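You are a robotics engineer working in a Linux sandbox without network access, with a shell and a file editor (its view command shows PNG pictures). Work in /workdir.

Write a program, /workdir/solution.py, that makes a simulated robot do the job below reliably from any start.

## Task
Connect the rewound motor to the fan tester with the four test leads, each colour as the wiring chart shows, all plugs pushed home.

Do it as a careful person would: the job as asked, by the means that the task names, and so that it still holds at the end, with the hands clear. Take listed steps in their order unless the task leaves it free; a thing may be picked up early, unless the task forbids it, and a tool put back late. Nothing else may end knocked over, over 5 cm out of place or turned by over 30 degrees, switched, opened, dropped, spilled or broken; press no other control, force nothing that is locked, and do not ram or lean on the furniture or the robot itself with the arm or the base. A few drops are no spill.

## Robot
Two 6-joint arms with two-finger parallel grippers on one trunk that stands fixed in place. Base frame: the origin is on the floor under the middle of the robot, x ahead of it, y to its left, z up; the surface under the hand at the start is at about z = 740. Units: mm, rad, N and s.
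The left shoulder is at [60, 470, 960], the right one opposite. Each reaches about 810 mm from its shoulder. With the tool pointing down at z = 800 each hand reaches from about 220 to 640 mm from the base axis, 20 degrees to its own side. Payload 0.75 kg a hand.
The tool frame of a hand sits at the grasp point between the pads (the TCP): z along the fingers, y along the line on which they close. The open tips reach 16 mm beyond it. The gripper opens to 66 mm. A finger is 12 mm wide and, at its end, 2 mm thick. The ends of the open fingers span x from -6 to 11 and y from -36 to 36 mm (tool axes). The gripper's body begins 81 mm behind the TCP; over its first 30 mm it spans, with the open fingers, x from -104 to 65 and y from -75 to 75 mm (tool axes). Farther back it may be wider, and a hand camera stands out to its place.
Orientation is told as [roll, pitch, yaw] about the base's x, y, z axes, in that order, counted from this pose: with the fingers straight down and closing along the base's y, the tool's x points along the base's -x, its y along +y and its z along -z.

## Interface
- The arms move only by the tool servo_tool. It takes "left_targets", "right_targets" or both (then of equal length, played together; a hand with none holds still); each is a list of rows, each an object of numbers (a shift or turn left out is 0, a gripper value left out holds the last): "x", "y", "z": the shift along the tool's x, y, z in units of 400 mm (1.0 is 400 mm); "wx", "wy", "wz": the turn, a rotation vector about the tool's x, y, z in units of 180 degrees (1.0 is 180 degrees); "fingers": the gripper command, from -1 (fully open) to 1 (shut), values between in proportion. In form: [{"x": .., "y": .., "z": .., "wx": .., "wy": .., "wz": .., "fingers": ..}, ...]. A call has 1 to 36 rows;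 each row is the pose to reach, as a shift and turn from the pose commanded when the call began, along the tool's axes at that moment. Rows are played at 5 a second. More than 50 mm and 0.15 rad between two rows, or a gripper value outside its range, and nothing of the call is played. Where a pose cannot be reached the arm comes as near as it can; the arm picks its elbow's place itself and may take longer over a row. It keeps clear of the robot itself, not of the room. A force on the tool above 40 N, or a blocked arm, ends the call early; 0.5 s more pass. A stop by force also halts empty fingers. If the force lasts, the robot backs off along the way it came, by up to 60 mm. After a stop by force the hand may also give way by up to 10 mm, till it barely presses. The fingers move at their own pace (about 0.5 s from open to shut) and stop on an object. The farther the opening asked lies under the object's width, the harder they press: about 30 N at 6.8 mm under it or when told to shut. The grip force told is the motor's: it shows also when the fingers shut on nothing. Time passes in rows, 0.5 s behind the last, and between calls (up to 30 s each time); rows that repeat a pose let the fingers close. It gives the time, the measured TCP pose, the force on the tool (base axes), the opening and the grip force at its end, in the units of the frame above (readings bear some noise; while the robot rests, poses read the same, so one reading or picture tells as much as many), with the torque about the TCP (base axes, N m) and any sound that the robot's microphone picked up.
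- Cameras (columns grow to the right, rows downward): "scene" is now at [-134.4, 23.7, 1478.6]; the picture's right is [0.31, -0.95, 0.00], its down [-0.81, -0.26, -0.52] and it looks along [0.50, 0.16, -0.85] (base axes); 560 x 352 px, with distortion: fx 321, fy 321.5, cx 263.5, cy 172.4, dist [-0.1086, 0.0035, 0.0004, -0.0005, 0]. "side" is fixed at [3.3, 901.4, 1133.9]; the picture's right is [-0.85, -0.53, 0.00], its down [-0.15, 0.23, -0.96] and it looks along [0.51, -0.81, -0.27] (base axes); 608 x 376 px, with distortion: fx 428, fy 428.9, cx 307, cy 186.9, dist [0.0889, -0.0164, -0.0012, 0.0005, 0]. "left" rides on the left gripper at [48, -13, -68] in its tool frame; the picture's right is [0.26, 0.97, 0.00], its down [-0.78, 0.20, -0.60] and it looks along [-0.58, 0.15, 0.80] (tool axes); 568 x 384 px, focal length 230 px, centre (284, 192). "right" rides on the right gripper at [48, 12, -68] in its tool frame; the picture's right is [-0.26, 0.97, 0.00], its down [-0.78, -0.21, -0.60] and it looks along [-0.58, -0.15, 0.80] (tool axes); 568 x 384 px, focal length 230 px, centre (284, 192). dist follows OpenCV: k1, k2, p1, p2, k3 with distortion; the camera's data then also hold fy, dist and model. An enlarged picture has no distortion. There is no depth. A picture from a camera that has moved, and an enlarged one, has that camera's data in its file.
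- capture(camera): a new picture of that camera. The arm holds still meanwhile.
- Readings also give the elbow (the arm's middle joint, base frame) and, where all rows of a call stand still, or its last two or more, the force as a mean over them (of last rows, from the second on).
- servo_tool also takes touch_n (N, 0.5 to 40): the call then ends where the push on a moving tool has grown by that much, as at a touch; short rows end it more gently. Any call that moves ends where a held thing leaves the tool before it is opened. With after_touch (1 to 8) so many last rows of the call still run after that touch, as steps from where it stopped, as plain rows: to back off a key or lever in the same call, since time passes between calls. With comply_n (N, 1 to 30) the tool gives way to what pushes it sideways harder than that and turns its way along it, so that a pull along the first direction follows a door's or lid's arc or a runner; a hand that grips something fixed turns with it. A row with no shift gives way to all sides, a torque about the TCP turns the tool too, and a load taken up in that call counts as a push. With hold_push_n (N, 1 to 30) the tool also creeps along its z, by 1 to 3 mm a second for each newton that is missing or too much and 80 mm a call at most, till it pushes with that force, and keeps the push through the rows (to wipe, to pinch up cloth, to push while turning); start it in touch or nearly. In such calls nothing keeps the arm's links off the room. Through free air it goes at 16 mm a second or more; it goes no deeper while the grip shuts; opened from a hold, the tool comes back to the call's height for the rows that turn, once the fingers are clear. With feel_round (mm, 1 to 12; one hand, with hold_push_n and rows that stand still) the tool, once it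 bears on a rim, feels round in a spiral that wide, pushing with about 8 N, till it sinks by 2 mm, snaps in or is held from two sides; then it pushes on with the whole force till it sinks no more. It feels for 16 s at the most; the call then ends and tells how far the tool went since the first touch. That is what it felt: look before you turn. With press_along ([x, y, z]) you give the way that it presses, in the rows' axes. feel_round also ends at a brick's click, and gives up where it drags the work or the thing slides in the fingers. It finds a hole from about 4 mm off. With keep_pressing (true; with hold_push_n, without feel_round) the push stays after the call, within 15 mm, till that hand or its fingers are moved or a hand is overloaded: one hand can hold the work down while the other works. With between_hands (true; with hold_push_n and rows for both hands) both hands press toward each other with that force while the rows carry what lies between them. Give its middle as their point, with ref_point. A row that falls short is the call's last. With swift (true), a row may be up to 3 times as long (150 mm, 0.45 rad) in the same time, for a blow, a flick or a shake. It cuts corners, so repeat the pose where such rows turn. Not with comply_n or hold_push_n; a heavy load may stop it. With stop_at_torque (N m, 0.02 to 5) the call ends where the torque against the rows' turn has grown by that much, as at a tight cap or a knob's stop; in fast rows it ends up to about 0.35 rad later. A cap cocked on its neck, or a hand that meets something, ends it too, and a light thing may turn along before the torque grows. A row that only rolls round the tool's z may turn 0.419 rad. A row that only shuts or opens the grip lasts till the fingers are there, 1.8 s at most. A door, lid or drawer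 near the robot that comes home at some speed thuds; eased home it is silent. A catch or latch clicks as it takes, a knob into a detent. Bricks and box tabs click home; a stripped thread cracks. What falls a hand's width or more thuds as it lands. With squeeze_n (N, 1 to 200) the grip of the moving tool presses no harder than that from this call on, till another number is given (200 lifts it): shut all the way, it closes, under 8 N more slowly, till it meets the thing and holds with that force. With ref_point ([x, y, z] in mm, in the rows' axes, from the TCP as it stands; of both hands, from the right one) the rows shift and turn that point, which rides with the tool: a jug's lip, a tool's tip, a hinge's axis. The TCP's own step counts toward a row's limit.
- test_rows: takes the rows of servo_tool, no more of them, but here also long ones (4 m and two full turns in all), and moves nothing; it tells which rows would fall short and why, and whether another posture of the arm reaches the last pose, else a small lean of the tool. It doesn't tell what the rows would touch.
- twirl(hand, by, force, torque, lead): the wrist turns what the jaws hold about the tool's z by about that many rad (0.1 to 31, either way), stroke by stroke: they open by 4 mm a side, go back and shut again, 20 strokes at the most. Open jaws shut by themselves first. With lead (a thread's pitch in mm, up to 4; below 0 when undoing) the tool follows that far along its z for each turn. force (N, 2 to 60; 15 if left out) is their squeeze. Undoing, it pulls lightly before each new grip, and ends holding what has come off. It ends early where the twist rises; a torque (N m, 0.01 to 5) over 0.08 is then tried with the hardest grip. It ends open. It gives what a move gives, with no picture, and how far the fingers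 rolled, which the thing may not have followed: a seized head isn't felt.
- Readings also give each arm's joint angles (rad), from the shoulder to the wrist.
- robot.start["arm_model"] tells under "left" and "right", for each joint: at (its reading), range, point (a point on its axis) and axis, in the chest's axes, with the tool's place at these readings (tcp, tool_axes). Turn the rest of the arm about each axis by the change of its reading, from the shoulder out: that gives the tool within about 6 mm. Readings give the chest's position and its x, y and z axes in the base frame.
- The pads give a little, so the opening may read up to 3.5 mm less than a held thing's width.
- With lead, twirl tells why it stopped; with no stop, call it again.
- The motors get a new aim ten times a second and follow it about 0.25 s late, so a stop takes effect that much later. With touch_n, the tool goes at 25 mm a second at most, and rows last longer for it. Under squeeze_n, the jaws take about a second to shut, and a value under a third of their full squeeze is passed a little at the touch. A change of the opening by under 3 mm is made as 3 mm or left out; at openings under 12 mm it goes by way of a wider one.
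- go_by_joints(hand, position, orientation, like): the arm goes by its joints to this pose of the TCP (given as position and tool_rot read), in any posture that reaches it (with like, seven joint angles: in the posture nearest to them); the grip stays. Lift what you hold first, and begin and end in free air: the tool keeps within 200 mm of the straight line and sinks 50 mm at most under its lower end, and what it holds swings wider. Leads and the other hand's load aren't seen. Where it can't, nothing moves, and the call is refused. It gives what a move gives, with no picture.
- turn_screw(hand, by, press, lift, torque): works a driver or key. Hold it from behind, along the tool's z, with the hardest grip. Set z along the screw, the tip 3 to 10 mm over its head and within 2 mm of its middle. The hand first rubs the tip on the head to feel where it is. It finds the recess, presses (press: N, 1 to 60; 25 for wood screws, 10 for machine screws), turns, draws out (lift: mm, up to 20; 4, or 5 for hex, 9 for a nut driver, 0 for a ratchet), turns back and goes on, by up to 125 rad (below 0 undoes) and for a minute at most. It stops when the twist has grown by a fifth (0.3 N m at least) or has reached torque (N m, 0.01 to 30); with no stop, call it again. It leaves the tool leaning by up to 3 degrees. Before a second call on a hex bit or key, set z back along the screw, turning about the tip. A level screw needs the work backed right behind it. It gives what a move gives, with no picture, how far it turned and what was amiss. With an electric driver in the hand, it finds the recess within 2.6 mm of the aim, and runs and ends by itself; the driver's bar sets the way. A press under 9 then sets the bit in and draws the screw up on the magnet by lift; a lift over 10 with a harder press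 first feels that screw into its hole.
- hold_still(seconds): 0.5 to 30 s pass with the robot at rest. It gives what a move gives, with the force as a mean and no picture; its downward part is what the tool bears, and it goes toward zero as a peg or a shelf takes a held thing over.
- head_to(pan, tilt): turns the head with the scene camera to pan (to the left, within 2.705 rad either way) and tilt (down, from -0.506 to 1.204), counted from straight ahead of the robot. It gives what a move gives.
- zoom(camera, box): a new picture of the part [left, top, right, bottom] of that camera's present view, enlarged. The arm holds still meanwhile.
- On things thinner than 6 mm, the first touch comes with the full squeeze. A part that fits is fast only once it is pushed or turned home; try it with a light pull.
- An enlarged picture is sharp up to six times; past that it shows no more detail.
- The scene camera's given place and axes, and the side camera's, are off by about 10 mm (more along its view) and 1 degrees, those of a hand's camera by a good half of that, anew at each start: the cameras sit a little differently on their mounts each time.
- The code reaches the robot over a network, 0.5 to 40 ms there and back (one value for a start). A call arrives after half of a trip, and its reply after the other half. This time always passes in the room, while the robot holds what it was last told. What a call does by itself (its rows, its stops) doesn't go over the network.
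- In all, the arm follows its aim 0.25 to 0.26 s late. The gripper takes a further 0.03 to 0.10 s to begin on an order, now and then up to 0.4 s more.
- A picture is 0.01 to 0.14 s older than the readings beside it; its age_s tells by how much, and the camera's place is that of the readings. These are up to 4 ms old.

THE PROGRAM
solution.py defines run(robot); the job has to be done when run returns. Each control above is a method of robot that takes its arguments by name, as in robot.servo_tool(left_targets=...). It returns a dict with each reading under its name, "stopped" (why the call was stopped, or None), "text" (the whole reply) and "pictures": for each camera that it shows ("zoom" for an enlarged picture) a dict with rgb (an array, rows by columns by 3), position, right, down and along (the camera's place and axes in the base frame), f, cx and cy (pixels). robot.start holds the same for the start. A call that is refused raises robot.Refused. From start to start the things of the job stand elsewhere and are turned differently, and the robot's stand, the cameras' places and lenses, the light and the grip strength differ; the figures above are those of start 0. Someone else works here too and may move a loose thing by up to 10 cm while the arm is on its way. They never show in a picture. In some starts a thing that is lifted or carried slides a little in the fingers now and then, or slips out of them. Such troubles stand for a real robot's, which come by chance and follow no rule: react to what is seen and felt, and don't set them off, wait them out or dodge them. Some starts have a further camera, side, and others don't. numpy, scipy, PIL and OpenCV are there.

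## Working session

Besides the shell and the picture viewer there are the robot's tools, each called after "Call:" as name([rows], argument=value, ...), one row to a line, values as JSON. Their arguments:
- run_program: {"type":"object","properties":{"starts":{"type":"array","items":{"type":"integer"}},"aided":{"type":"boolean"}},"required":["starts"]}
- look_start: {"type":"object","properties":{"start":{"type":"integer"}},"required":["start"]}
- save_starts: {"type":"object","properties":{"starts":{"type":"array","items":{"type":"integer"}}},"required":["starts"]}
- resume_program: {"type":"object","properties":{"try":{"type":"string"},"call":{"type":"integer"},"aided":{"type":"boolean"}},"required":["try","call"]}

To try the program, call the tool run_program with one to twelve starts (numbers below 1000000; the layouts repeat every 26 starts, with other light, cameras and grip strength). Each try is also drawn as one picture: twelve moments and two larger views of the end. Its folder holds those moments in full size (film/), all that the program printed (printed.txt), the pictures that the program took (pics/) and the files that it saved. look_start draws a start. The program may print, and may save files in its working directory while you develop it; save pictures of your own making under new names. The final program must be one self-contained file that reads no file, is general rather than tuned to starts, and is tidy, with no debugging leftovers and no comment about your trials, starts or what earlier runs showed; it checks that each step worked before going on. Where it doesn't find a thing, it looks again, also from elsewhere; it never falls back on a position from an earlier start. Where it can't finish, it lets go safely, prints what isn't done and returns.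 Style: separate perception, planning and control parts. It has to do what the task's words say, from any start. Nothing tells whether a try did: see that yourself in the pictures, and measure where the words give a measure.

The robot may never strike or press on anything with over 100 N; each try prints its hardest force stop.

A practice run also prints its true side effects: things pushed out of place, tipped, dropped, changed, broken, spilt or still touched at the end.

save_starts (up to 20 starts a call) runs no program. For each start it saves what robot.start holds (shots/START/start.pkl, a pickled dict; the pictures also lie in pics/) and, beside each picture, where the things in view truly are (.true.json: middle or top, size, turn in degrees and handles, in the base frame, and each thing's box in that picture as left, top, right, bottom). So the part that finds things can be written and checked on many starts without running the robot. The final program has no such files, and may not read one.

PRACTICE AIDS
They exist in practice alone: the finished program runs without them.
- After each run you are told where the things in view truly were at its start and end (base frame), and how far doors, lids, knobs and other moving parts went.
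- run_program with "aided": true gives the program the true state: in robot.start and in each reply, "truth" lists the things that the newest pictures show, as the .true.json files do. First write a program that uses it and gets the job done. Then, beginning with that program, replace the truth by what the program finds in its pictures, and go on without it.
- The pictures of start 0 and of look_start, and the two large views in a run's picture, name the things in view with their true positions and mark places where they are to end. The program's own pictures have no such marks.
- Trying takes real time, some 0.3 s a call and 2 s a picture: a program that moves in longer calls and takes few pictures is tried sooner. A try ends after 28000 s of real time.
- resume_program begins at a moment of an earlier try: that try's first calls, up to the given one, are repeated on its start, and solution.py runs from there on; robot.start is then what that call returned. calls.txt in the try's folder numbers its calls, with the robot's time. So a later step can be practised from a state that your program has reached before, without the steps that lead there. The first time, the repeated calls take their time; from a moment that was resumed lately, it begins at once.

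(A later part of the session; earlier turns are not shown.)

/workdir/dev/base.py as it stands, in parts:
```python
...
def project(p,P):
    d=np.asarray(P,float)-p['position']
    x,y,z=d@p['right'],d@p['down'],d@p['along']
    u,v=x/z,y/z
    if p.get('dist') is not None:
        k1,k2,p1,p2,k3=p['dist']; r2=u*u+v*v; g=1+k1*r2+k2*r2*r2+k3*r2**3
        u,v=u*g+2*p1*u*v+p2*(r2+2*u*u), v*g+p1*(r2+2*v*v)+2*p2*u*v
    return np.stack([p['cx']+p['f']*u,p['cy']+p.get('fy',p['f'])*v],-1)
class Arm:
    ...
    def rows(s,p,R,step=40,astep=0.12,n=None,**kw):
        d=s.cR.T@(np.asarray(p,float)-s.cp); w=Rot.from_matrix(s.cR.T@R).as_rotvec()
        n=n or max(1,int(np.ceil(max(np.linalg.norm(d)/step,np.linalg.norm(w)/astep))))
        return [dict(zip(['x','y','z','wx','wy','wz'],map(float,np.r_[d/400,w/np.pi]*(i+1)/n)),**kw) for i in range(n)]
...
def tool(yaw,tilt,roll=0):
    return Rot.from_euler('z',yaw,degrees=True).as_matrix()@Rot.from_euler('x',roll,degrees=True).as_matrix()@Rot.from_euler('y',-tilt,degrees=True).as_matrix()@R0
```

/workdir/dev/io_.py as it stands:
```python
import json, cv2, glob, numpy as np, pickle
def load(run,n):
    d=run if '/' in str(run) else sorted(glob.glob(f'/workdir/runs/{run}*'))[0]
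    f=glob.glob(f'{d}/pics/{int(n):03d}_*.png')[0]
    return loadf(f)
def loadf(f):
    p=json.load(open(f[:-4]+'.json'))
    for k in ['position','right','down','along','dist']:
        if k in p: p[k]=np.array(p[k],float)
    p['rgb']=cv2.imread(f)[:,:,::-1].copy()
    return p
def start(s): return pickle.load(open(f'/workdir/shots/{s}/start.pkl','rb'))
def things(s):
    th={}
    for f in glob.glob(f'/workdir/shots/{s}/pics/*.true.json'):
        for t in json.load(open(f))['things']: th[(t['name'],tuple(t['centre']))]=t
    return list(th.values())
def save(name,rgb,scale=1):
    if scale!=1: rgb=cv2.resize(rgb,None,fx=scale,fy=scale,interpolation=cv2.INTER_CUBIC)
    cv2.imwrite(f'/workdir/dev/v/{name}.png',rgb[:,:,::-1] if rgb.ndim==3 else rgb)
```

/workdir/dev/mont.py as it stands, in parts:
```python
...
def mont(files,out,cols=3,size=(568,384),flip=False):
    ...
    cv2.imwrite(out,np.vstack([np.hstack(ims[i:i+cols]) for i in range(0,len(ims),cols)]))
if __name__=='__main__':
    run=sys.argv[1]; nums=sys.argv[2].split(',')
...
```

View /workdir/dev/v/m.png

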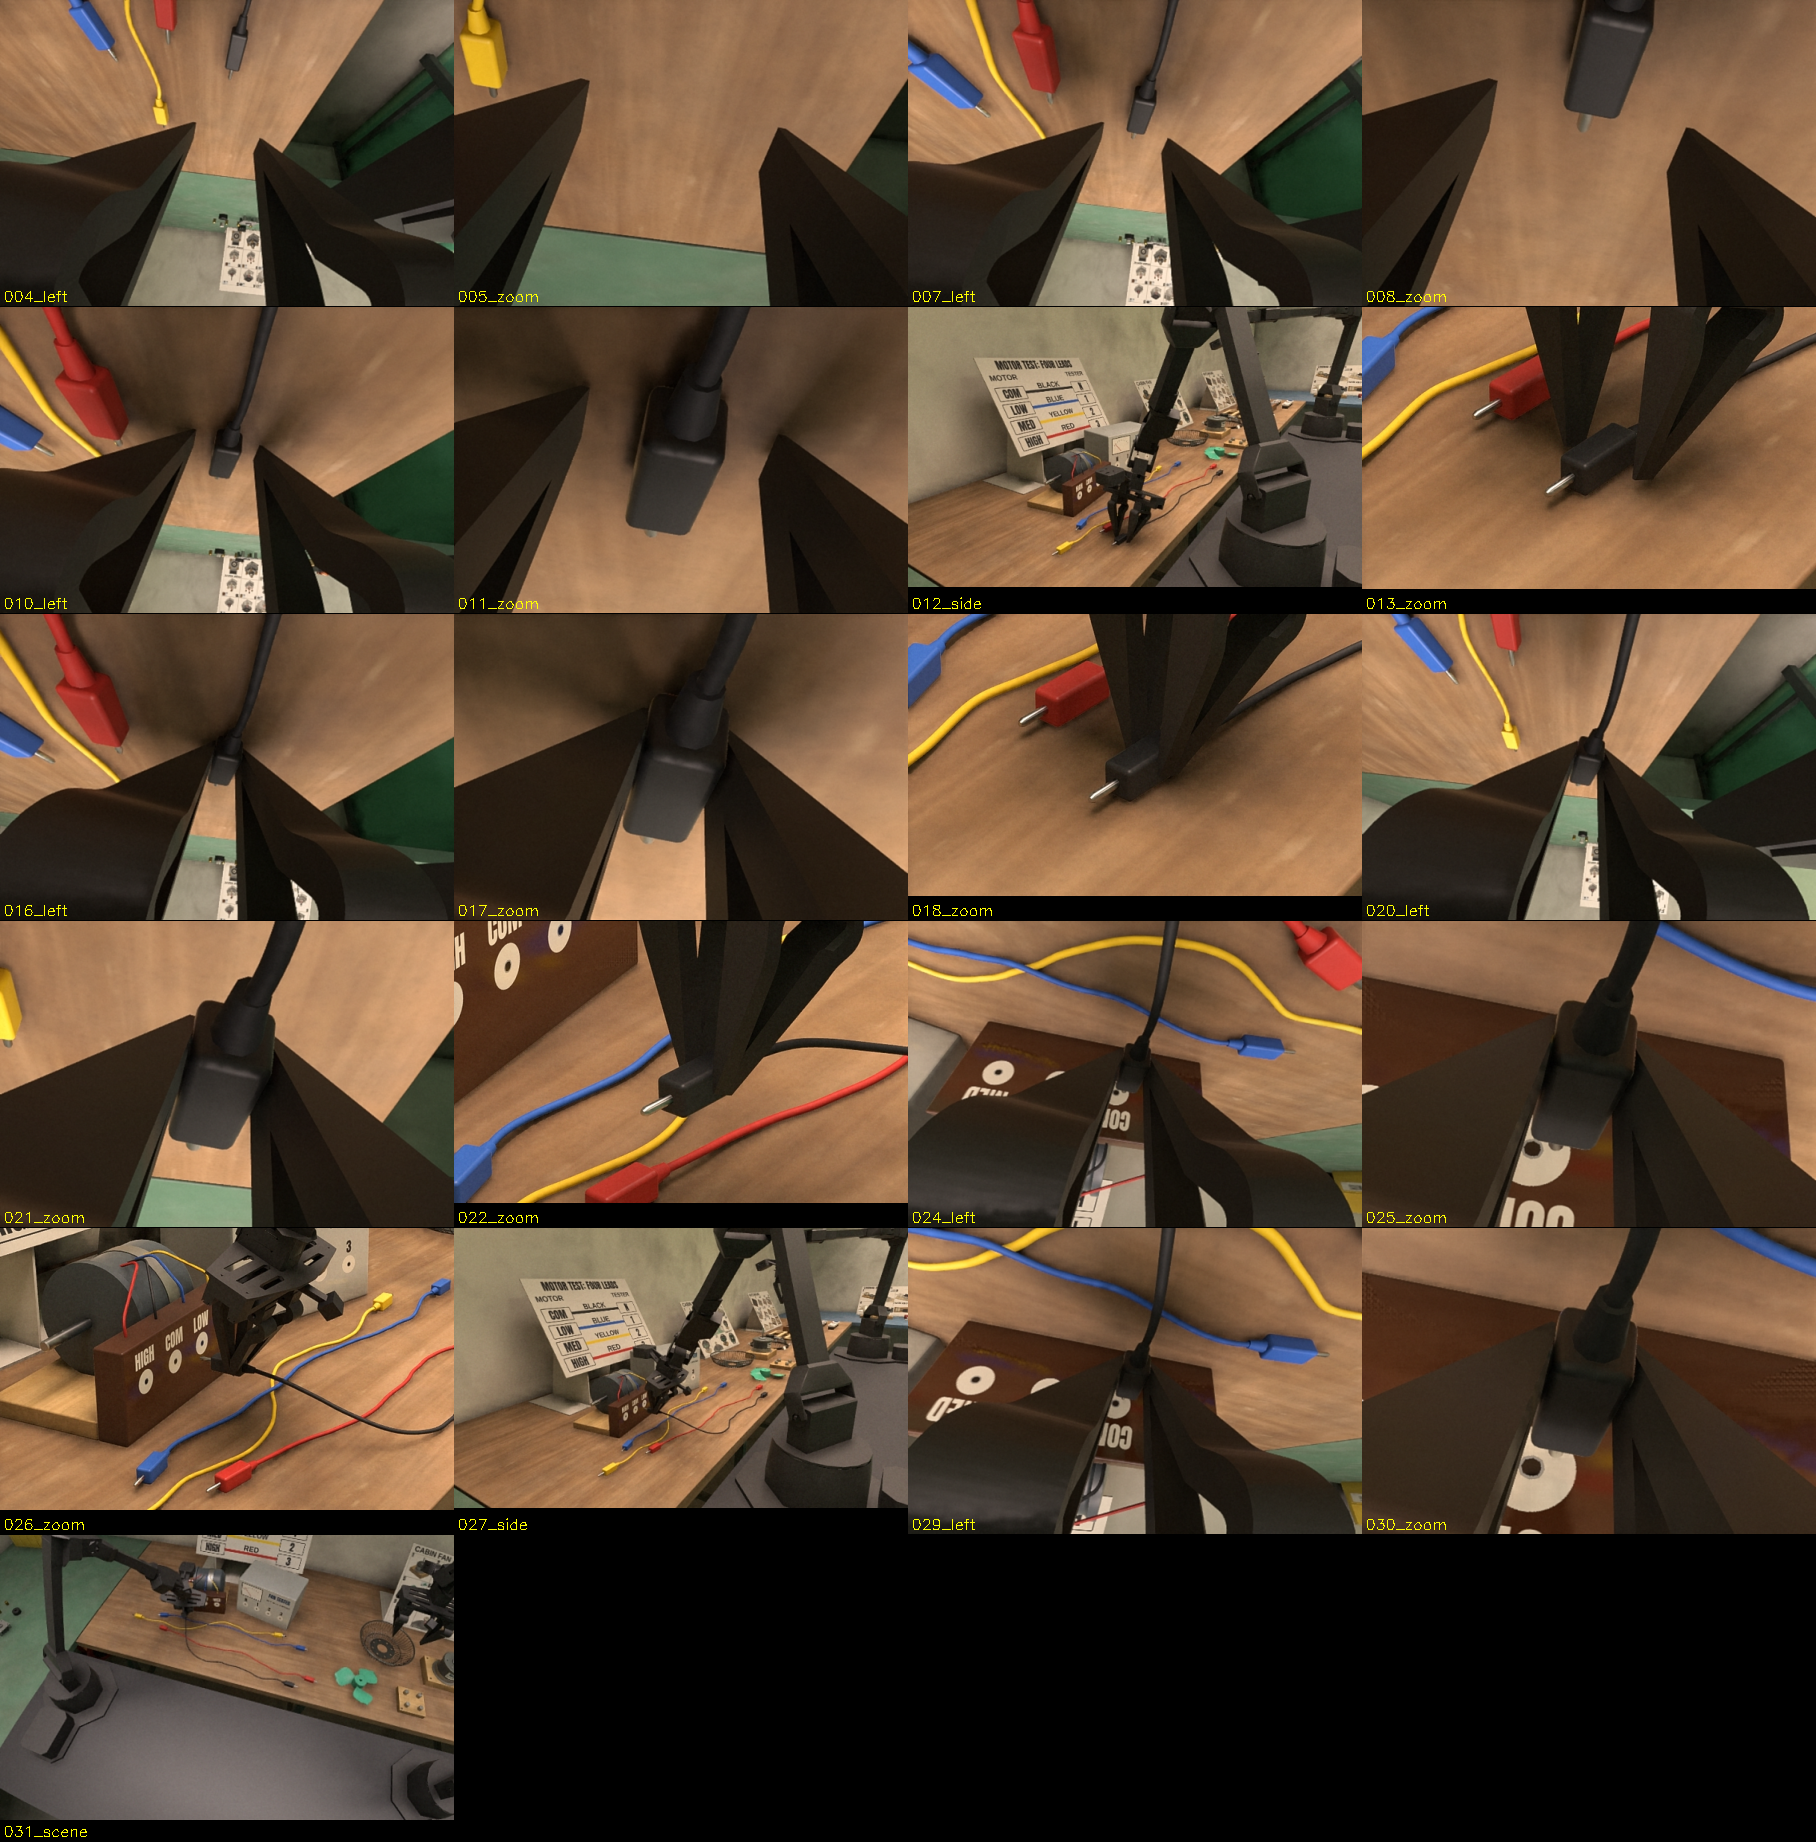

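```bash
cd /workdir/dev; cat > fing.py <<'EOF'
from io_ import *; from base import *
from scipy.optimize import least_squares
from scipy.ndimage import map_coordinates, gaussian_filter1d
def nominal(side):
    s=1 if side=='left' else -1
    r=np.array([0.2565*s,0.9665,0]); a=np.array([-0.5775,0.153*s,0.802]); a/=np.linalg.norm(a); r-=a*(r@a); r/=np.linalg.norm(r)
    return np.array([47.6,-12.8*s,-67.6]),np.stack([r,np.cross(a,r),a],1)
def proj(p,t,R,P):
    q=(P-t)@R
    return np.stack([p['cx']+p['f']*q[...,0]/q[...,2],p['cy']+p['f']*q[...,1]/q[...,2]],-1)
def edges(m,w,t):
    xa,xb,s1,s2,s3,th,g0,zb,s4=m; E=[]
    for sg in (1,-1):
        y=sg*(w+g0)/2
        vis=(y-t[1])*sg>4
        A=np.array([xa,y,16]);B=np.array([xb,y,16+zb]);Ao=A+[0,sg*th,0]
        inside=np.array([0,y+sg*3,-5])
        E.append((Ao,Ao+np.array([s2,sg*s3,-1])*32,inside,14))
        if vis:
            E.append((B,B+np.array([-s1,0,-1])*45,inside,14)); E.append((A,B,inside,6))
    return E
def measure(p,t,R,E,rng):
    g=cv2.GaussianBlur(p['rgb'].astype(np.float32).max(2),(0,0),0.7); out=[]
    for i,(a,b,ins,n) in enumerate(E):
        for s in np.linspace(.12,.9,n):
            P=a+(b-a)*s; u=proj(p,t,R,P); d=proj(p,t,R,P+(b-a)*.01)-u; nn=np.array([-d[1],d[0]])/np.linalg.norm(d)
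            if (proj(p,t,R,ins)-u)@nn>0: nn=-nn
            k=np.arange(-rng,rng+.1,.5); pts=u+k[:,None]*nn
            if pts.min()<1 or pts[:,0].max()>g.shape[1]-2 or pts[:,1].max()>g.shape[0]-2: continue
            pr=map_coordinates(g,[pts[:,1]-.5,pts[:,0]-.5],order=1); gr=gaussian_filter1d(pr,1.5,order=1)
            j=gr[1:-1].argmax()+1
            if gr[j]<3: continue
            o=(gr[j-1]-gr[j+1])/(2*(gr[j-1]-2*gr[j]+gr[j+1])-1e-9)
            out.append((i,s,u+(k[j]+.5*np.clip(o,-1,1))*nn))
    return out
def resid(p,t,R,E,ms):
    L=[]
    for a,b,_,_ in E:
        ua,ub=proj(p,t,R,a),proj(p,t,R,b); d=ub-ua; L.append((ua,np.array([-d[1],d[0]])/np.linalg.norm(d)))
    return np.array([(q-L[i][0])@L[i][1] for i,s,q in ms])
def draw(p,t,R,E,ms=()):
    im=p['rgb'].copy()
    for a,b,_,_ in E: cv2.line(im,tuple(np.round((proj(p,t,R,a)-.5)*16).astype(int)),tuple(np.round((proj(p,t,R,b)-.5)*16).astype(int)),(0,255,0),1,cv2.LINE_AA,4)
    for i,s,q in ms: cv2.circle(im,tuple(q.astype(int)),1,(255,0,0),-1)
    return im
if __name__=='__main__':
    m=np.array([6,-6,.25,.3,.35,2,0,0,0.])
    pics=[(load('003',n),w) for n,w in [(25,66),(26,66),(28,43.2),(29,43.2),(31,26),(32,26),(35,12.8),(36,12.8),(38,0),(39,0)]]
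    t0,R0_=nominal('left')
    # initial guess from hand-picked corners
    def f(x):
        p=pics[0][0]; t=t0+x[:3]
        return np.r_[(proj(p,t,R0_,np.array([[6,-33,16],[6,33,16],[x[3],33,16],[x[3],-33,16]]))-[[202,143],[362,183],[352,201],[201,165]]).ravel()]
    r=least_squares(f,[0,0,0,-6]); print(r.x,r.fun)
    x=np.r_[r.x[:3],0,0,0,m]; x[7]=r.x[3]
    for rng in [25,15,8,4,3]:
        t=t0+x[:3]; R=Rot.from_rotvec(x[3:6]).as_matrix()@R0_; tv=t.copy()
        MS=[measure(p,t,R,edges(x[6:],w,tv),rng) for p,w in pics]
        def f(x):
            t=t0+x[:3]; R=Rot.from_rotvec(x[3:6]).as_matrix()@R0_
            return np.concatenate([resid(p,t,R,edges(x[6:],w,tv),ms) for (p,w),ms in zip(pics,MS)]+[x[3:6]/.01*.5,[(x[6]+x[7])*10,x[-1],x[-2]*10]])
        r=least_squares(f,x,loss='soft_l1',f_scale=.5); x=r.x; print(np.round(x,3),np.median(abs(r.fun)))
    t=t0+x[:3]; R=Rot.from_rotvec(x[3:6]).as_matrix()@R0_
    from mont import mont
    mont([draw(p,t,R,edges(x[6:],w,t),ms)[:,:,::-1] for (p,w),ms in list(zip(pics,MS))[::1] if w in(66,12.8,0)],'v/m.png',3)
EOF
python3 fing.py
```

```text
[ 2.34039006  0.12383818  3.55498523 -3.89643593] [-0.18422427  1.27537583  0.37334056 -1.39265076  0.28797022 -1.56025592
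 -0.41953055  1.37596703]
[ 3.292  2.537 -1.424  0.031  0.    -0.     5.94  -5.94   0.102  0.24
  0.394 -1.896  2.223 -0.     0.   ] 0.8219906258547214
[ 3.191e+00  2.452e+00 -1.687e+00  3.100e-02  3.000e-03 -1.000e-03
  6.039e+00 -6.039e+00  9.400e-02  2.370e-01  4.020e-01 -2.097e+00
  2.289e+00 -6.000e-03  0.000e+00] 0.7759177656144518
[ 3.294e+00  2.517e+00 -8.330e-01  3.100e-02 -1.000e-03 -0.000e+00
  5.935e+00 -5.935e+00  8.600e-02  2.440e-01  3.960e-01 -1.621e+00
  1.913e+00  3.000e-03  0.000e+00] 0.7289146698452027
[ 3.013  2.71  -0.692  0.033  0.     0.     5.898 -5.898  0.088  0.243
  0.392 -1.542  1.715 -0.     0.   ] 0.6982396747095732
[ 2.737e+00  3.037e+00 -3.080e-01  3.500e-02  1.000e-03  2.000e-03
  5.784e+00 -5.784e+00  9.900e-02  2.480e-01  3.830e-01 -1.315e+00
  1.466e+00 -2.000e-03  0.000e+00] 0.6470997089304387
```

View /workdir/dev/v/m.png

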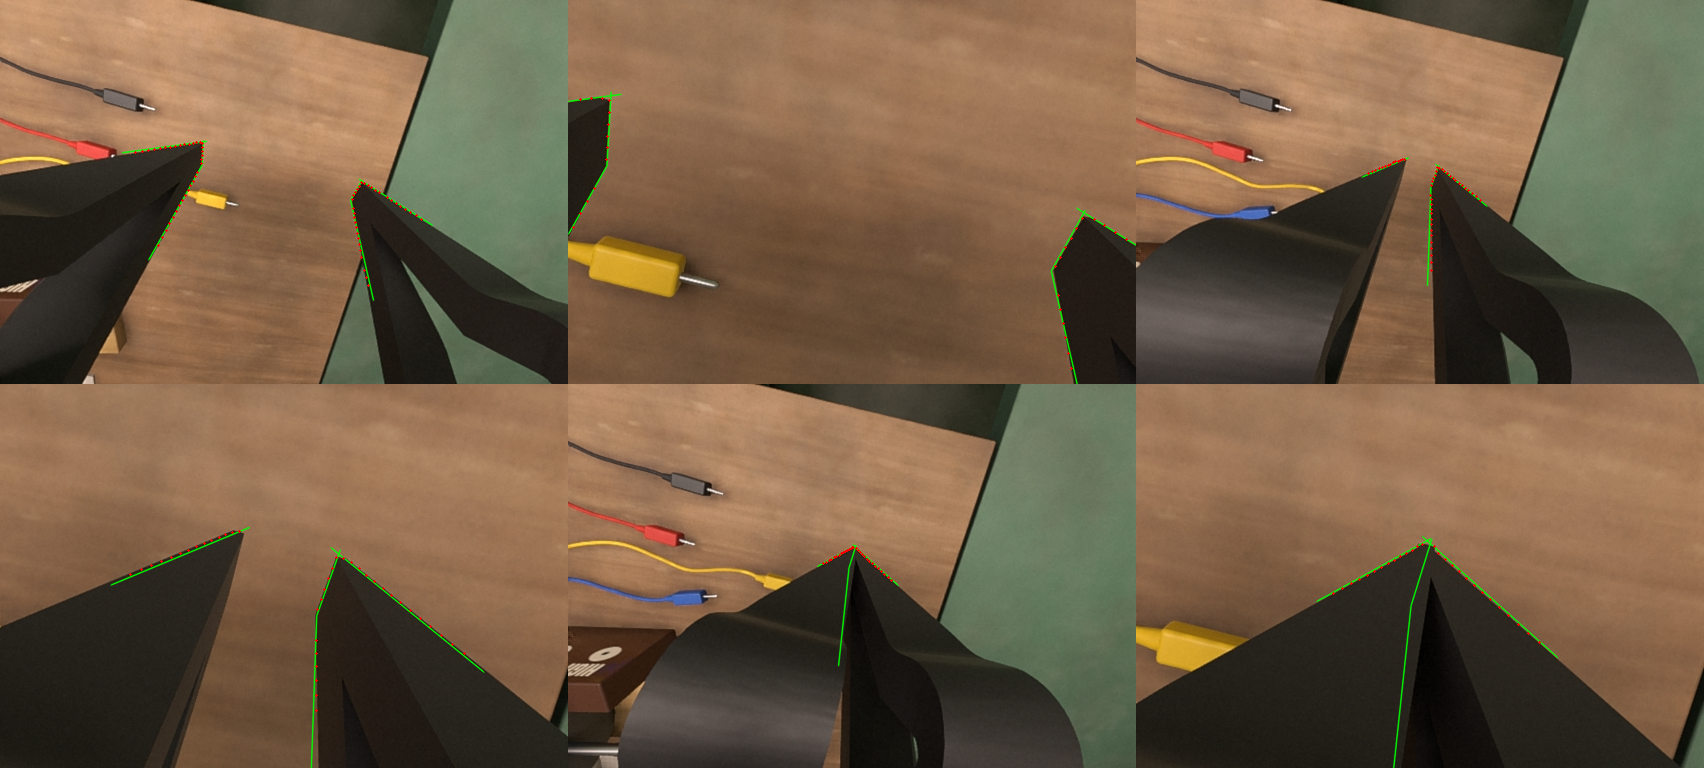

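```bash
cd /workdir/dev; cat > fing2.py <<'EOF'
from fing import *
pics=[(load('003',n),w) for n,w in [(26,66),(29,43.2),(32,26),(36,12.8),(39,0)]]
out=[]
for p,w in pics:
    g=cv2.GaussianBlur(p['rgb'].astype(np.float32).max(2),(0,0),0.7)
    g4=cv2.resize(g,None,fx=4,fy=4,interpolation=cv2.INTER_CUBIC)
    m=(g4<78).astype(np.uint8)
    cs,_=cv2.findContours(m,cv2.RETR_EXTERNAL,cv2.CHAIN_APPROX_NONE)
    print(w,p['f'],p['cx'],p['cy'])
    for c in cs:
        if cv2.contourArea(c)<10000: continue
        a=(cv2.approxPolyDP(c,3.5,True)[:,0]+.5)/4
        print('   ',[tuple(np.round(q,1).tolist()) for q in a if 1<q[0]<567 and 1<q[1]<383])
p=pics[2][0]; im=np.clip(p['rgb'].astype(float)*2.2,0,255).astype(np.uint8)
a=im[115:235,140:220]; b=im[165:285,345:425]
p=pics[3][0]; im=np.clip(p['rgb'].astype(float)*2.2,0,255).astype(np.uint8)
c=im[125:245,190:270]; d=im[155:275,300:380]
save('t',np.hstack([a,b,c,d]),5)
EOF
python3 fing2.py
```

```text
66 687.7 284.0 245.8
    [(516.4, 217.1), (485.9, 269.6), (562.9, 243.4), (525.4, 219.1)]
    [(31.4, 97.9), (38.4, 165.4), (41.1, 101.4)]
43.2 687.7 284.0 245.8
    [(439.6, 198.9), (413.6, 252.9), (449.6, 200.9)]
    [(130.4, 122.4), (118.6, 119.9), (74.9, 296.1), (76.4, 289.4), (93.6, 251.1), (96.1, 248.4), (122.1, 187.1), (130.1, 131.6)]
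26 687.7 284.0 245.8
    [(382.4, 184.9), (358.6, 240.6), (560.1, 309.1), (558.6, 310.9), (556.9, 310.4), (390.4, 186.1)]
    [(194.1, 137.9), (184.1, 135.6), (183.1, 199.6), (194.1, 144.1)]
12.8 687.7 284.0 245.8
    [(335.9, 174.9), (315.6, 230.4), (560.6, 345.9), (565.9, 329.6), (549.6, 336.6), (547.9, 336.6), (347.9, 176.6), (339.1, 173.9)]
    [(243.1, 150.4), (233.9, 147.1), (226.4, 217.4)]
0 687.7 284.0 245.8
    [(537.6, 373.1), (535.1, 374.9), (298.1, 166.9), (297.4, 162.9), (290.4, 160.9), (283.1, 160.9), (281.1, 164.4), (116.1, 253.6), (96.1, 266.6), (63.1, 284.6), (45.6, 292.6), (565.6, 329.6)]
```

View /workdir/dev/v/t.png

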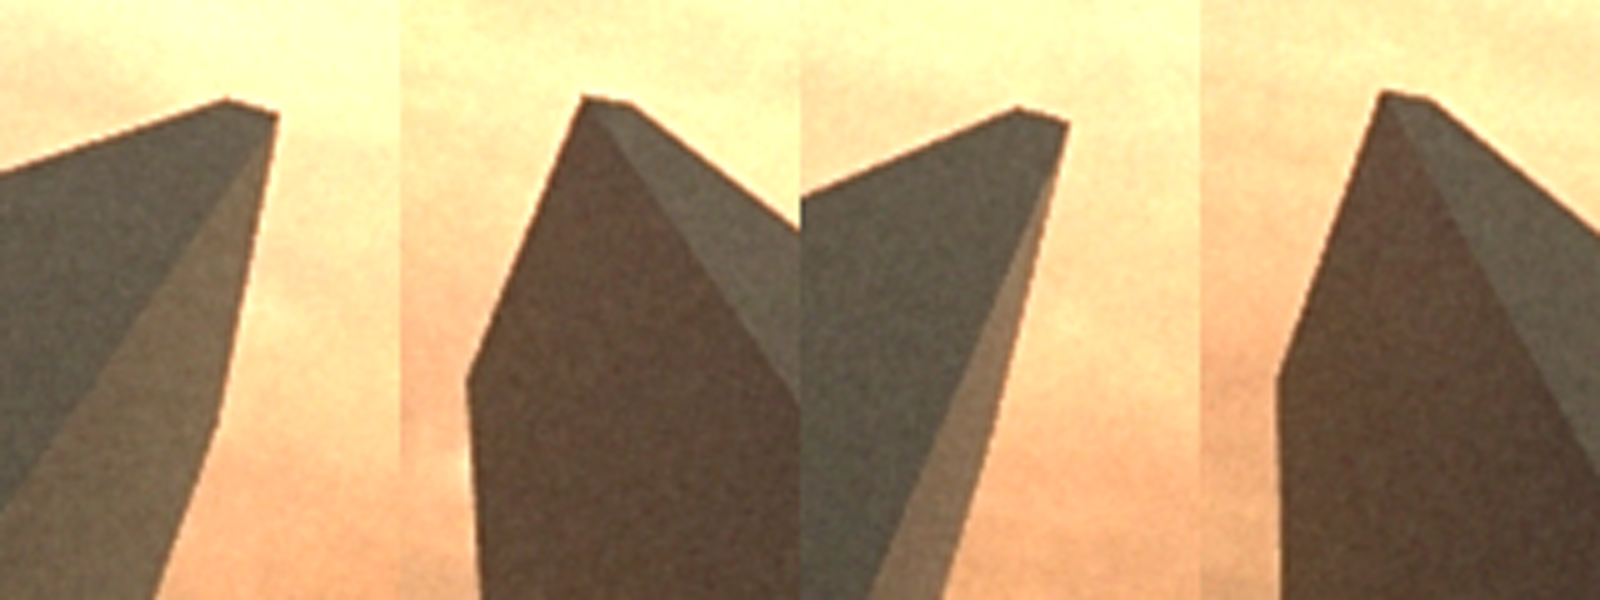

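```bash
cd /workdir/dev; cat > fing3.py <<'EOF'
from fing import *
p=load('003',26)
obs={66:dict(Ap=(516.2,216.7),Bp=(485.7,269.6),Op=(525.4,219.1),An=(41.3,100.6),Bn=(38.4,165.4),On=(31.4,97.7)),
43.2:dict(Ap=(439.6,198.7),Bp=(413.4,252.9),Op=(449.3,200.9),An=(130.8,122.4),On=(119.6,119.7),Bn=(122.1,187.1)),
26:dict(Ap=(381.8,184.2),Bp=(358.4,240.8),Op=(391,186.1),An=(195.4,138.2),On=(185,135.2),Bn=(183.2,200)),
12.8:dict(Ap=(336.2,173.4),Bp=(315.4,230.6),Op=(346.4,175.4),An=(243.8,149.6),On=(233.5,146.6))}
t0,R0_=nominal('left')
def f(x):
    t=t0+x[:3]; R=Rot.from_rotvec([x[3],0,x[4]]).as_matrix()@R0_; hw,zb,g0,th,dx,dz=x[5:]; r=[]
    for w,o in obs.items():
        for k,uv in o.items():
            s=1 if k[1]=='p' else -1
            P={'A':[hw,s*(w+g0)/2,16],'B':[-hw,s*(w+g0)/2,16+zb],'O':[hw,s*((w+g0)/2+th),16]}[k[0]]
            r+=list(proj(p,t,R,np.array(P)+s*np.array([dx,0,dz]))-uv)
    return np.array(r+[zb*10,dx*10,dz*10])
r=least_squares(f,[0,0,0,0,0,6,0,0,2,0,0]); print(np.round(r.x,3),np.round(r.fun,1))
x=r.x; t=t0+x[:3]; R=Rot.from_rotvec([x[3],0,x[4]]).as_matrix()@R0_
# back-project the silhouette onto the inner planes
for n,w in [(25,66),(28,43.2),(31,26)]:
    p=load('003',n)
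    g=cv2.GaussianBlur(p['rgb'].astype(np.float32).max(2),(0,0),0.7)
    for s in (1,-1):
        row=[]
        for z in range(14,-50,-6):
            xs=np.arange(-30,0,.05); P=np.c_[xs,np.full_like(xs,s*(w+x[7])/2),np.full_like(xs,z)]
            u=proj(p,t,R,P); pr=map_coordinates(g,[u[:,1]-.5,u[:,0]-.5],order=1); gr=gaussian_filter1d(pr,8,order=1)
            row.append(round(xs[gr.argmin()],1))
        print(w,s,np.array(row))
EOF
python3 fing3.py
```

```text
[ 1.947e+00  1.920e+00  2.150e+00  2.200e-02  0.000e+00  5.008e+00
  2.100e-02  4.600e-02  1.426e+00 -4.600e-02 -5.000e-03] [-0.5 -0.  -0.1  0.4 -0.4 -0.2  0.9  0.1 -0.   0.9 -0.5  0.3  0.7 -0.4
  0.6  0.6  0.5 -0.3 -0.1 -0.1  0.2 -0.1 -0.5 -1.6 -0.1 -0.1  0.1 -0.1
  0.5  0.3  0.1 -0.2 -0.1  0.3 -0.6 -0.4 -0.4 -0.5 -0.3  0.1 -0.6 -0.1
  0.3  0.3  0.2  0.7  0.2 -0.5 -0.1]
66 1 [ -5.2  -6.3  -7.5  -8.6  -9.7 -10.8 -11.9 -13.  -14.1 -15.2 -16.3]
66 -1 [-17.2 -12.6  -7.6  -6.5  -7.1  -7.7  -8.   -8.7  -9.3  -9.6 -10.2]
43.2 1 [ -5.3  -6.2  -7.1  -7.9  -8.7  -9.5 -10.2 -11.  -13.1 -12.8 -13.5]
43.2 -1 [-17.9 -12.7  -7.5  -4.1  -3.8  -3.6  -2.7  -1.9  -1.4  -1.1  -0.8]
26 1 [-5.3 -5.3 -6.6 -6.7 -7.  -7.3 -7.9 -8.4 -8.9 -9.3 -9.8]
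26 -1 [ -6.5  -2.1  -0.9  -2.4 -19.  -28.3 -28.9 -18.1 -18.8  -5.3 -24. ]
```

```bash
cd /workdir/dev; cat > fing4.py <<'EOF'
from fing import *
import fing
def edges(m,w,t):
    s1,s4,s2,s3,th,hw=m; E=[]
    for sg in (1,-1):
        y=sg*w/2
        vis=(y-t[1])*sg>4
        A=np.array([hw,y,16]);B=np.array([-hw,y,16]);Ao=A+[0,sg*th,0]
        inside=np.array([0,y+sg*3,-5])
        E.append((Ao,Ao+np.array([s2,sg*s3,-1])*32,inside,14))
        if vis:
            E.append((B,B+np.array([-s1,sg*s4,-1])*50,inside,14)); E.append((A,B,inside,6))
    return E
if __name__=='__main__':
    pics=[(load('003',n),w) for n,w in [(25,66),(26,66),(28,43.2),(29,43.2),(31,26),(32,26),(35,12.8),(36,12.8),(38,0),(39,0)]]
    t0,R0_=nominal('left')
    x=np.r_[1.95,1.92,2.15,0.022,0,0,.25,.06,.25,.35,1.43,5]
    for rng in [15,8,4,3]:
        t=t0+x[:3]; R=Rot.from_rotvec(x[3:6]).as_matrix()@R0_; tv=t.copy()
        MS=[measure(p,t,R,edges(x[6:],w,tv),rng) for p,w in pics]
        def f(x):
            t=t0+x[:3]; R=Rot.from_rotvec(x[3:6]).as_matrix()@R0_
            return np.concatenate([resid(p,t,R,edges(x[6:],w,tv),ms) for (p,w),ms in zip(pics,MS)]+[x[3:6]/.01*.5])
        r=least_squares(f,x,loss='soft_l1',f_scale=.5); x=r.x; print(np.round(x,3),np.median(abs(r.fun)))
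    m=x[6:]
    for s in range(20):
        d=start(s); o=[]
        for side in ['left','right']:
            p=d['pictures'][side]; t0,R0_=nominal(side); x=np.zeros(6)
            for rng in [30,20,10,5,3]:
                t=t0+x[:3]; R=Rot.from_rotvec(x[3:6]).as_matrix()@R0_; E=edges(m,66,t0)
                ms=measure(p,t,R,E,rng)
                def f(x): return np.r_[resid(p,t0+x[:3],Rot.from_rotvec(x[3:6]).as_matrix()@R0_,E,ms),x[3:]/.012*.3,x[:3]/5*.3]
                r=least_squares(f,x,loss='cauchy',f_scale=max(.4,rng/8)); x=r.x
            o.append(f"{np.round(x[:3],1)} {np.round(np.degrees(x[3:]),1)} n={len(ms)} e={np.median(abs(r.fun)):.2f}")
        print(s,*o)
EOF
python3 fing4.py
```

```text
[ 1.352e+00  1.126e+00  1.943e+00  1.700e-02  4.000e-03 -6.000e-03
  3.280e-01  9.000e-02  2.100e-01  4.370e-01  9.730e-01  5.101e+00] 0.2845548571070299
[ 1.439e+00  1.183e+00  1.951e+00  1.800e-02  4.000e-03 -6.000e-03
  3.210e-01  8.800e-02  2.160e-01  4.250e-01  1.154e+00  5.088e+00] 0.3106987977546597
[ 1.500e+00  1.191e+00  1.991e+00  1.800e-02  4.000e-03 -6.000e-03
  3.190e-01  8.700e-02  2.160e-01  4.250e-01  1.147e+00  5.095e+00] 0.2941023238911449
[ 1.545e+00  9.420e-01  2.046e+00  1.500e-02  4.000e-03 -7.000e-03
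  3.260e-01  9.000e-02  2.070e-01  4.420e-01  1.396e+00  5.063e+00] 0.22336290967159791
0 [1.8 1.3 2.6] [ 1.  -0.  -0.2] n=68 e=0.07 [-4.6  1.4  2.7] [-0.  -0.8 -0.2] n=68 e=0.10
1 [ 2.8 -2.3 -1.8] [ 0.2 -0.8 -0.1] n=68 e=0.10 [-2.3 -5.   6.1] [ 0.4 -0.6  0.5] n=64 e=0.13
2 [-1.4  4.5 -0.3] [-0.1 -0.3  0.3] n=68 e=0.11 [-6.5  6.   7.9] [-0.5 -0.4 -0.8] n=66 e=0.13
3 [-0.  -3.9  4. ] [-0.1 -0.7 -0.2] n=65 e=0.09 [ 4.6 -0.8 -3. ] [-0.3 -0.8 -0.4] n=67 e=0.07
4 [-4.2  2.5  4.7] [ 0.6 -0.8 -0.2] n=68 e=0.10 [-0.4  3.5 -5.8] [ 0.4 -0.4  0.4] n=68 e=0.09
5 [-0.4  0.6 -2.2] [ 0.5 -0.5  0.1] n=68 e=0.09 [-7.  -3.7 -4.8] [-0.1  0.1  0. ] n=66 e=0.09
6 [ 1.9  1.6 -2.5] [-0.3  0.2 -0.1] n=68 e=0.09 [ 5.2 -4.2 -6.9] [-0.1 -0.6  0.2] n=68 e=0.13
7 [-3.8  0.6 -5. ] [ 0.1 -0.6 -0.4] n=65 e=0.10 [ 4.8 -0.5 -0.2] [ 0.6 -0.2 -0.7] n=65 e=0.09
8 [-6.4  1.8 -5.7] [ 0.5 -0.8 -0.1] n=67 e=0.10 [0.7 1.3 2.1] [ 0.2 -0.8 -0.3] n=66 e=0.09
9 [-3.5  2.6  0.6] [ 0.2 -0.9 -0.2] n=67 e=0.11 [ 0.8 -3.7  5.7] [ 0.4 -0.2  0.3] n=65 e=0.14
10 [-4.8  0.4  0.5] [-0.4 -1.2  0.1] n=68 e=0.11 [-4.2  4.   2. ] [-0.6 -0.5 -0.7] n=65 e=0.10
11 [-6.7  0.2 -0.8] [-0.4 -0.4 -0.3] n=68 e=0.09 [-6.   1.1  5.6] [ 0.3 -0.2  0.1] n=67 e=0.10
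12 [ -0.3  -2.5 -10.9] [ 0.3 -0.4  0.1] n=67 e=0.10 [-9.4 -3.2  6.4] [-0.  -0.9  0. ] n=66 e=0.12
13 [-3.6  2.9  5.1] [-0.6 -0.3  0. ] n=68 e=0.14 [ 2.9 -0.5 -0.8] [-0.2 -0.3 -0. ] n=68 e=0.09
14 [-3.5 -2.  -5.2] [ 0.1 -0.6  0.4] n=68 e=0.09 [ 2.  -0.8 -4.8] [ 0.2 -0.6 -0.3] n=68 e=0.10
15 [-7.9 -0.8  1.7] [ 0.2 -0.8  0.2] n=68 e=0.12 [ 1.  -2.8  1.8] [-0.1 -0.   0.3] n=66 e=0.12
16 [-1.8  2.9  3.7] [-0.3 -0.3 -0.5] n=68 e=0.10 [-7.3 -2.4  4.3] [-0.1 -0.6  0.6] n=66 e=0.12
17 [-7.3 -1.2  7. ] [ 0.5 -0.6  0. ] n=68 e=0.11 [-7.4 -4.6  8.4] [ 0.3 -1.2  0.2] n=65 e=0.17
18 [-2.9  1.9 -2.7] [-0.2 -0.2  0.4] n=66 e=0.14 [-3.8 -2.5  2.4] [-0.1 -0.5 -0.1] n=66 e=0.11
19 [-7.6 -0.8  5.1] [ 0.1 -0.6  0.4] n=68 e=0.13 [-7.  -6.5 -2.8] [ 0.4 -0.4  0.3] n=63 e=0.08
```

```bash
cd /workdir/dev; cat > reach.py <<'EOF'
from io_ import *; from base import *
def wrist(p,R): return p-R[:,2]*200
S={'L':np.array([60,470,960.]),'R':np.array([60,-470,960.])}
for s in range(20):
    T={t['name']:t for t in things(s)}
    t=T['fan tester']; yaw=t['yaw']+90; a=np.radians(yaw); n=np.array([np.cos(a),np.sin(a),0]); l=np.array([-n[1],n[0],0])
    o=[]
    for y in [69,23,-23,-69]:
        sock=np.array([*t['centre'][:2],785])-65*n+y*l; q=''
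        for h,sg in (('L',-1),('R',1)):
            best=None
            for roll in [0,10,20,25,30,35,40]:
                R=tool(yaw,25,sg*roll); p=sock-n*15-R[:,2]*9
                if np.linalg.norm(wrist(p,R)-S[h])<585: best=roll;break
            q+=f'{h}{best if best is not None else "--":>2} '
        o.append(q)
    print(s,' | '.join(o))
EOF
python3 reach.py
cd /workdir; cat dev/base.py > solution.py; cat >> solution.py <<'EOF'
def zoom_on(robot,cam,view,P):
    uv=project(view,np.array(P,float)); h,w=view['rgb'].shape[:2]
    lo=np.maximum(uv.min(0),0); hi=np.minimum(uv.max(0),[w,h])
    r=robot.zoom(camera=cam,box=[int(lo[0]),int(lo[1]),int(hi[0]),int(hi[1])])
    return r['pictures']['zoom']
def corners(x,y,z): return [[a,b,c] for a in x for b in y for c in z]
def run(robot):
    L=Arm(robot,'left'); Rr=Arm(robot,'right')
    robot.servo_tool(left_targets=L.rows([320,540,1000],tool(0,0),n=14),right_targets=Rr.rows([320,-540,1000],tool(0,0),n=14))
    robot.head_to(pan=0.08,tilt=0.8)
    v=robot.capture(camera='scene')['pictures']['scene']
    zoom_on(robot,'scene',v,corners([200,620],[50,560],[746]))
    zoom_on(robot,'scene',v,corners([200,620],[-410,100],[746]))
    zoom_on(robot,'scene',v,corners([420,620],[-20,440],[760,820]))
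    zoom_on(robot,'scene',v,corners([420,620],[-280,180],[760,820]))
    zoom_on(robot,'scene',v,corners([660,860],[-230,400],[850,1050]))
EOF
```

```text
0 L 0 R--  | L 0 R--  | L 0 R25  | L10 R10 
1 L 0 R 0  | L 0 R 0  | L20 R 0  | L30 R 0 
2 L 0 R20  | L10 R 0  | L20 R 0  | L35 R 0 
3 L20 R20  | L30 R10  | L-- R 0  | L-- R 0 
4 L 0 R--  | L 0 R35  | L10 R20  | L20 R10 
5 L25 R 0  | L-- R 0  | L-- R 0  | L-- R 0 
6 L 0 R10  | L20 R 0  | L25 R 0  | L-- R 0 
7 L 0 R 0  | L10 R 0  | L25 R 0  | L-- R 0 
8 L 0 R20  | L 0 R10  | L10 R 0  | L20 R 0 
9 L10 R 0  | L20 R 0  | L35 R 0  | L-- R 0 
10 L 0 R20  | L10 R10  | L20 R 0  | L35 R 0 
11 L 0 R20  | L10 R10  | L20 R 0  | L35 R 0 
12 L 0 R 0  | L20 R 0  | L30 R 0  | L-- R 0 
13 L10 R10  | L20 R 0  | L35 R 0  | L-- R 0 
14 L 0 R10  | L10 R 0  | L20 R 0  | L35 R 0 
15 L 0 R10  | L10 R 0  | L20 R 0  | L40 R 0 
16 L 0 R25  | L10 R10  | L20 R 0  | L35 R 0 
17 L 0 R35  | L10 R20  | L25 R10  | L40 R 0 
18 L10 R 0  | L20 R 0  | L35 R 0  | L-- R 0 
19 L 0 R--  | L10 R25  | L20 R10  | L35 R 0 
```

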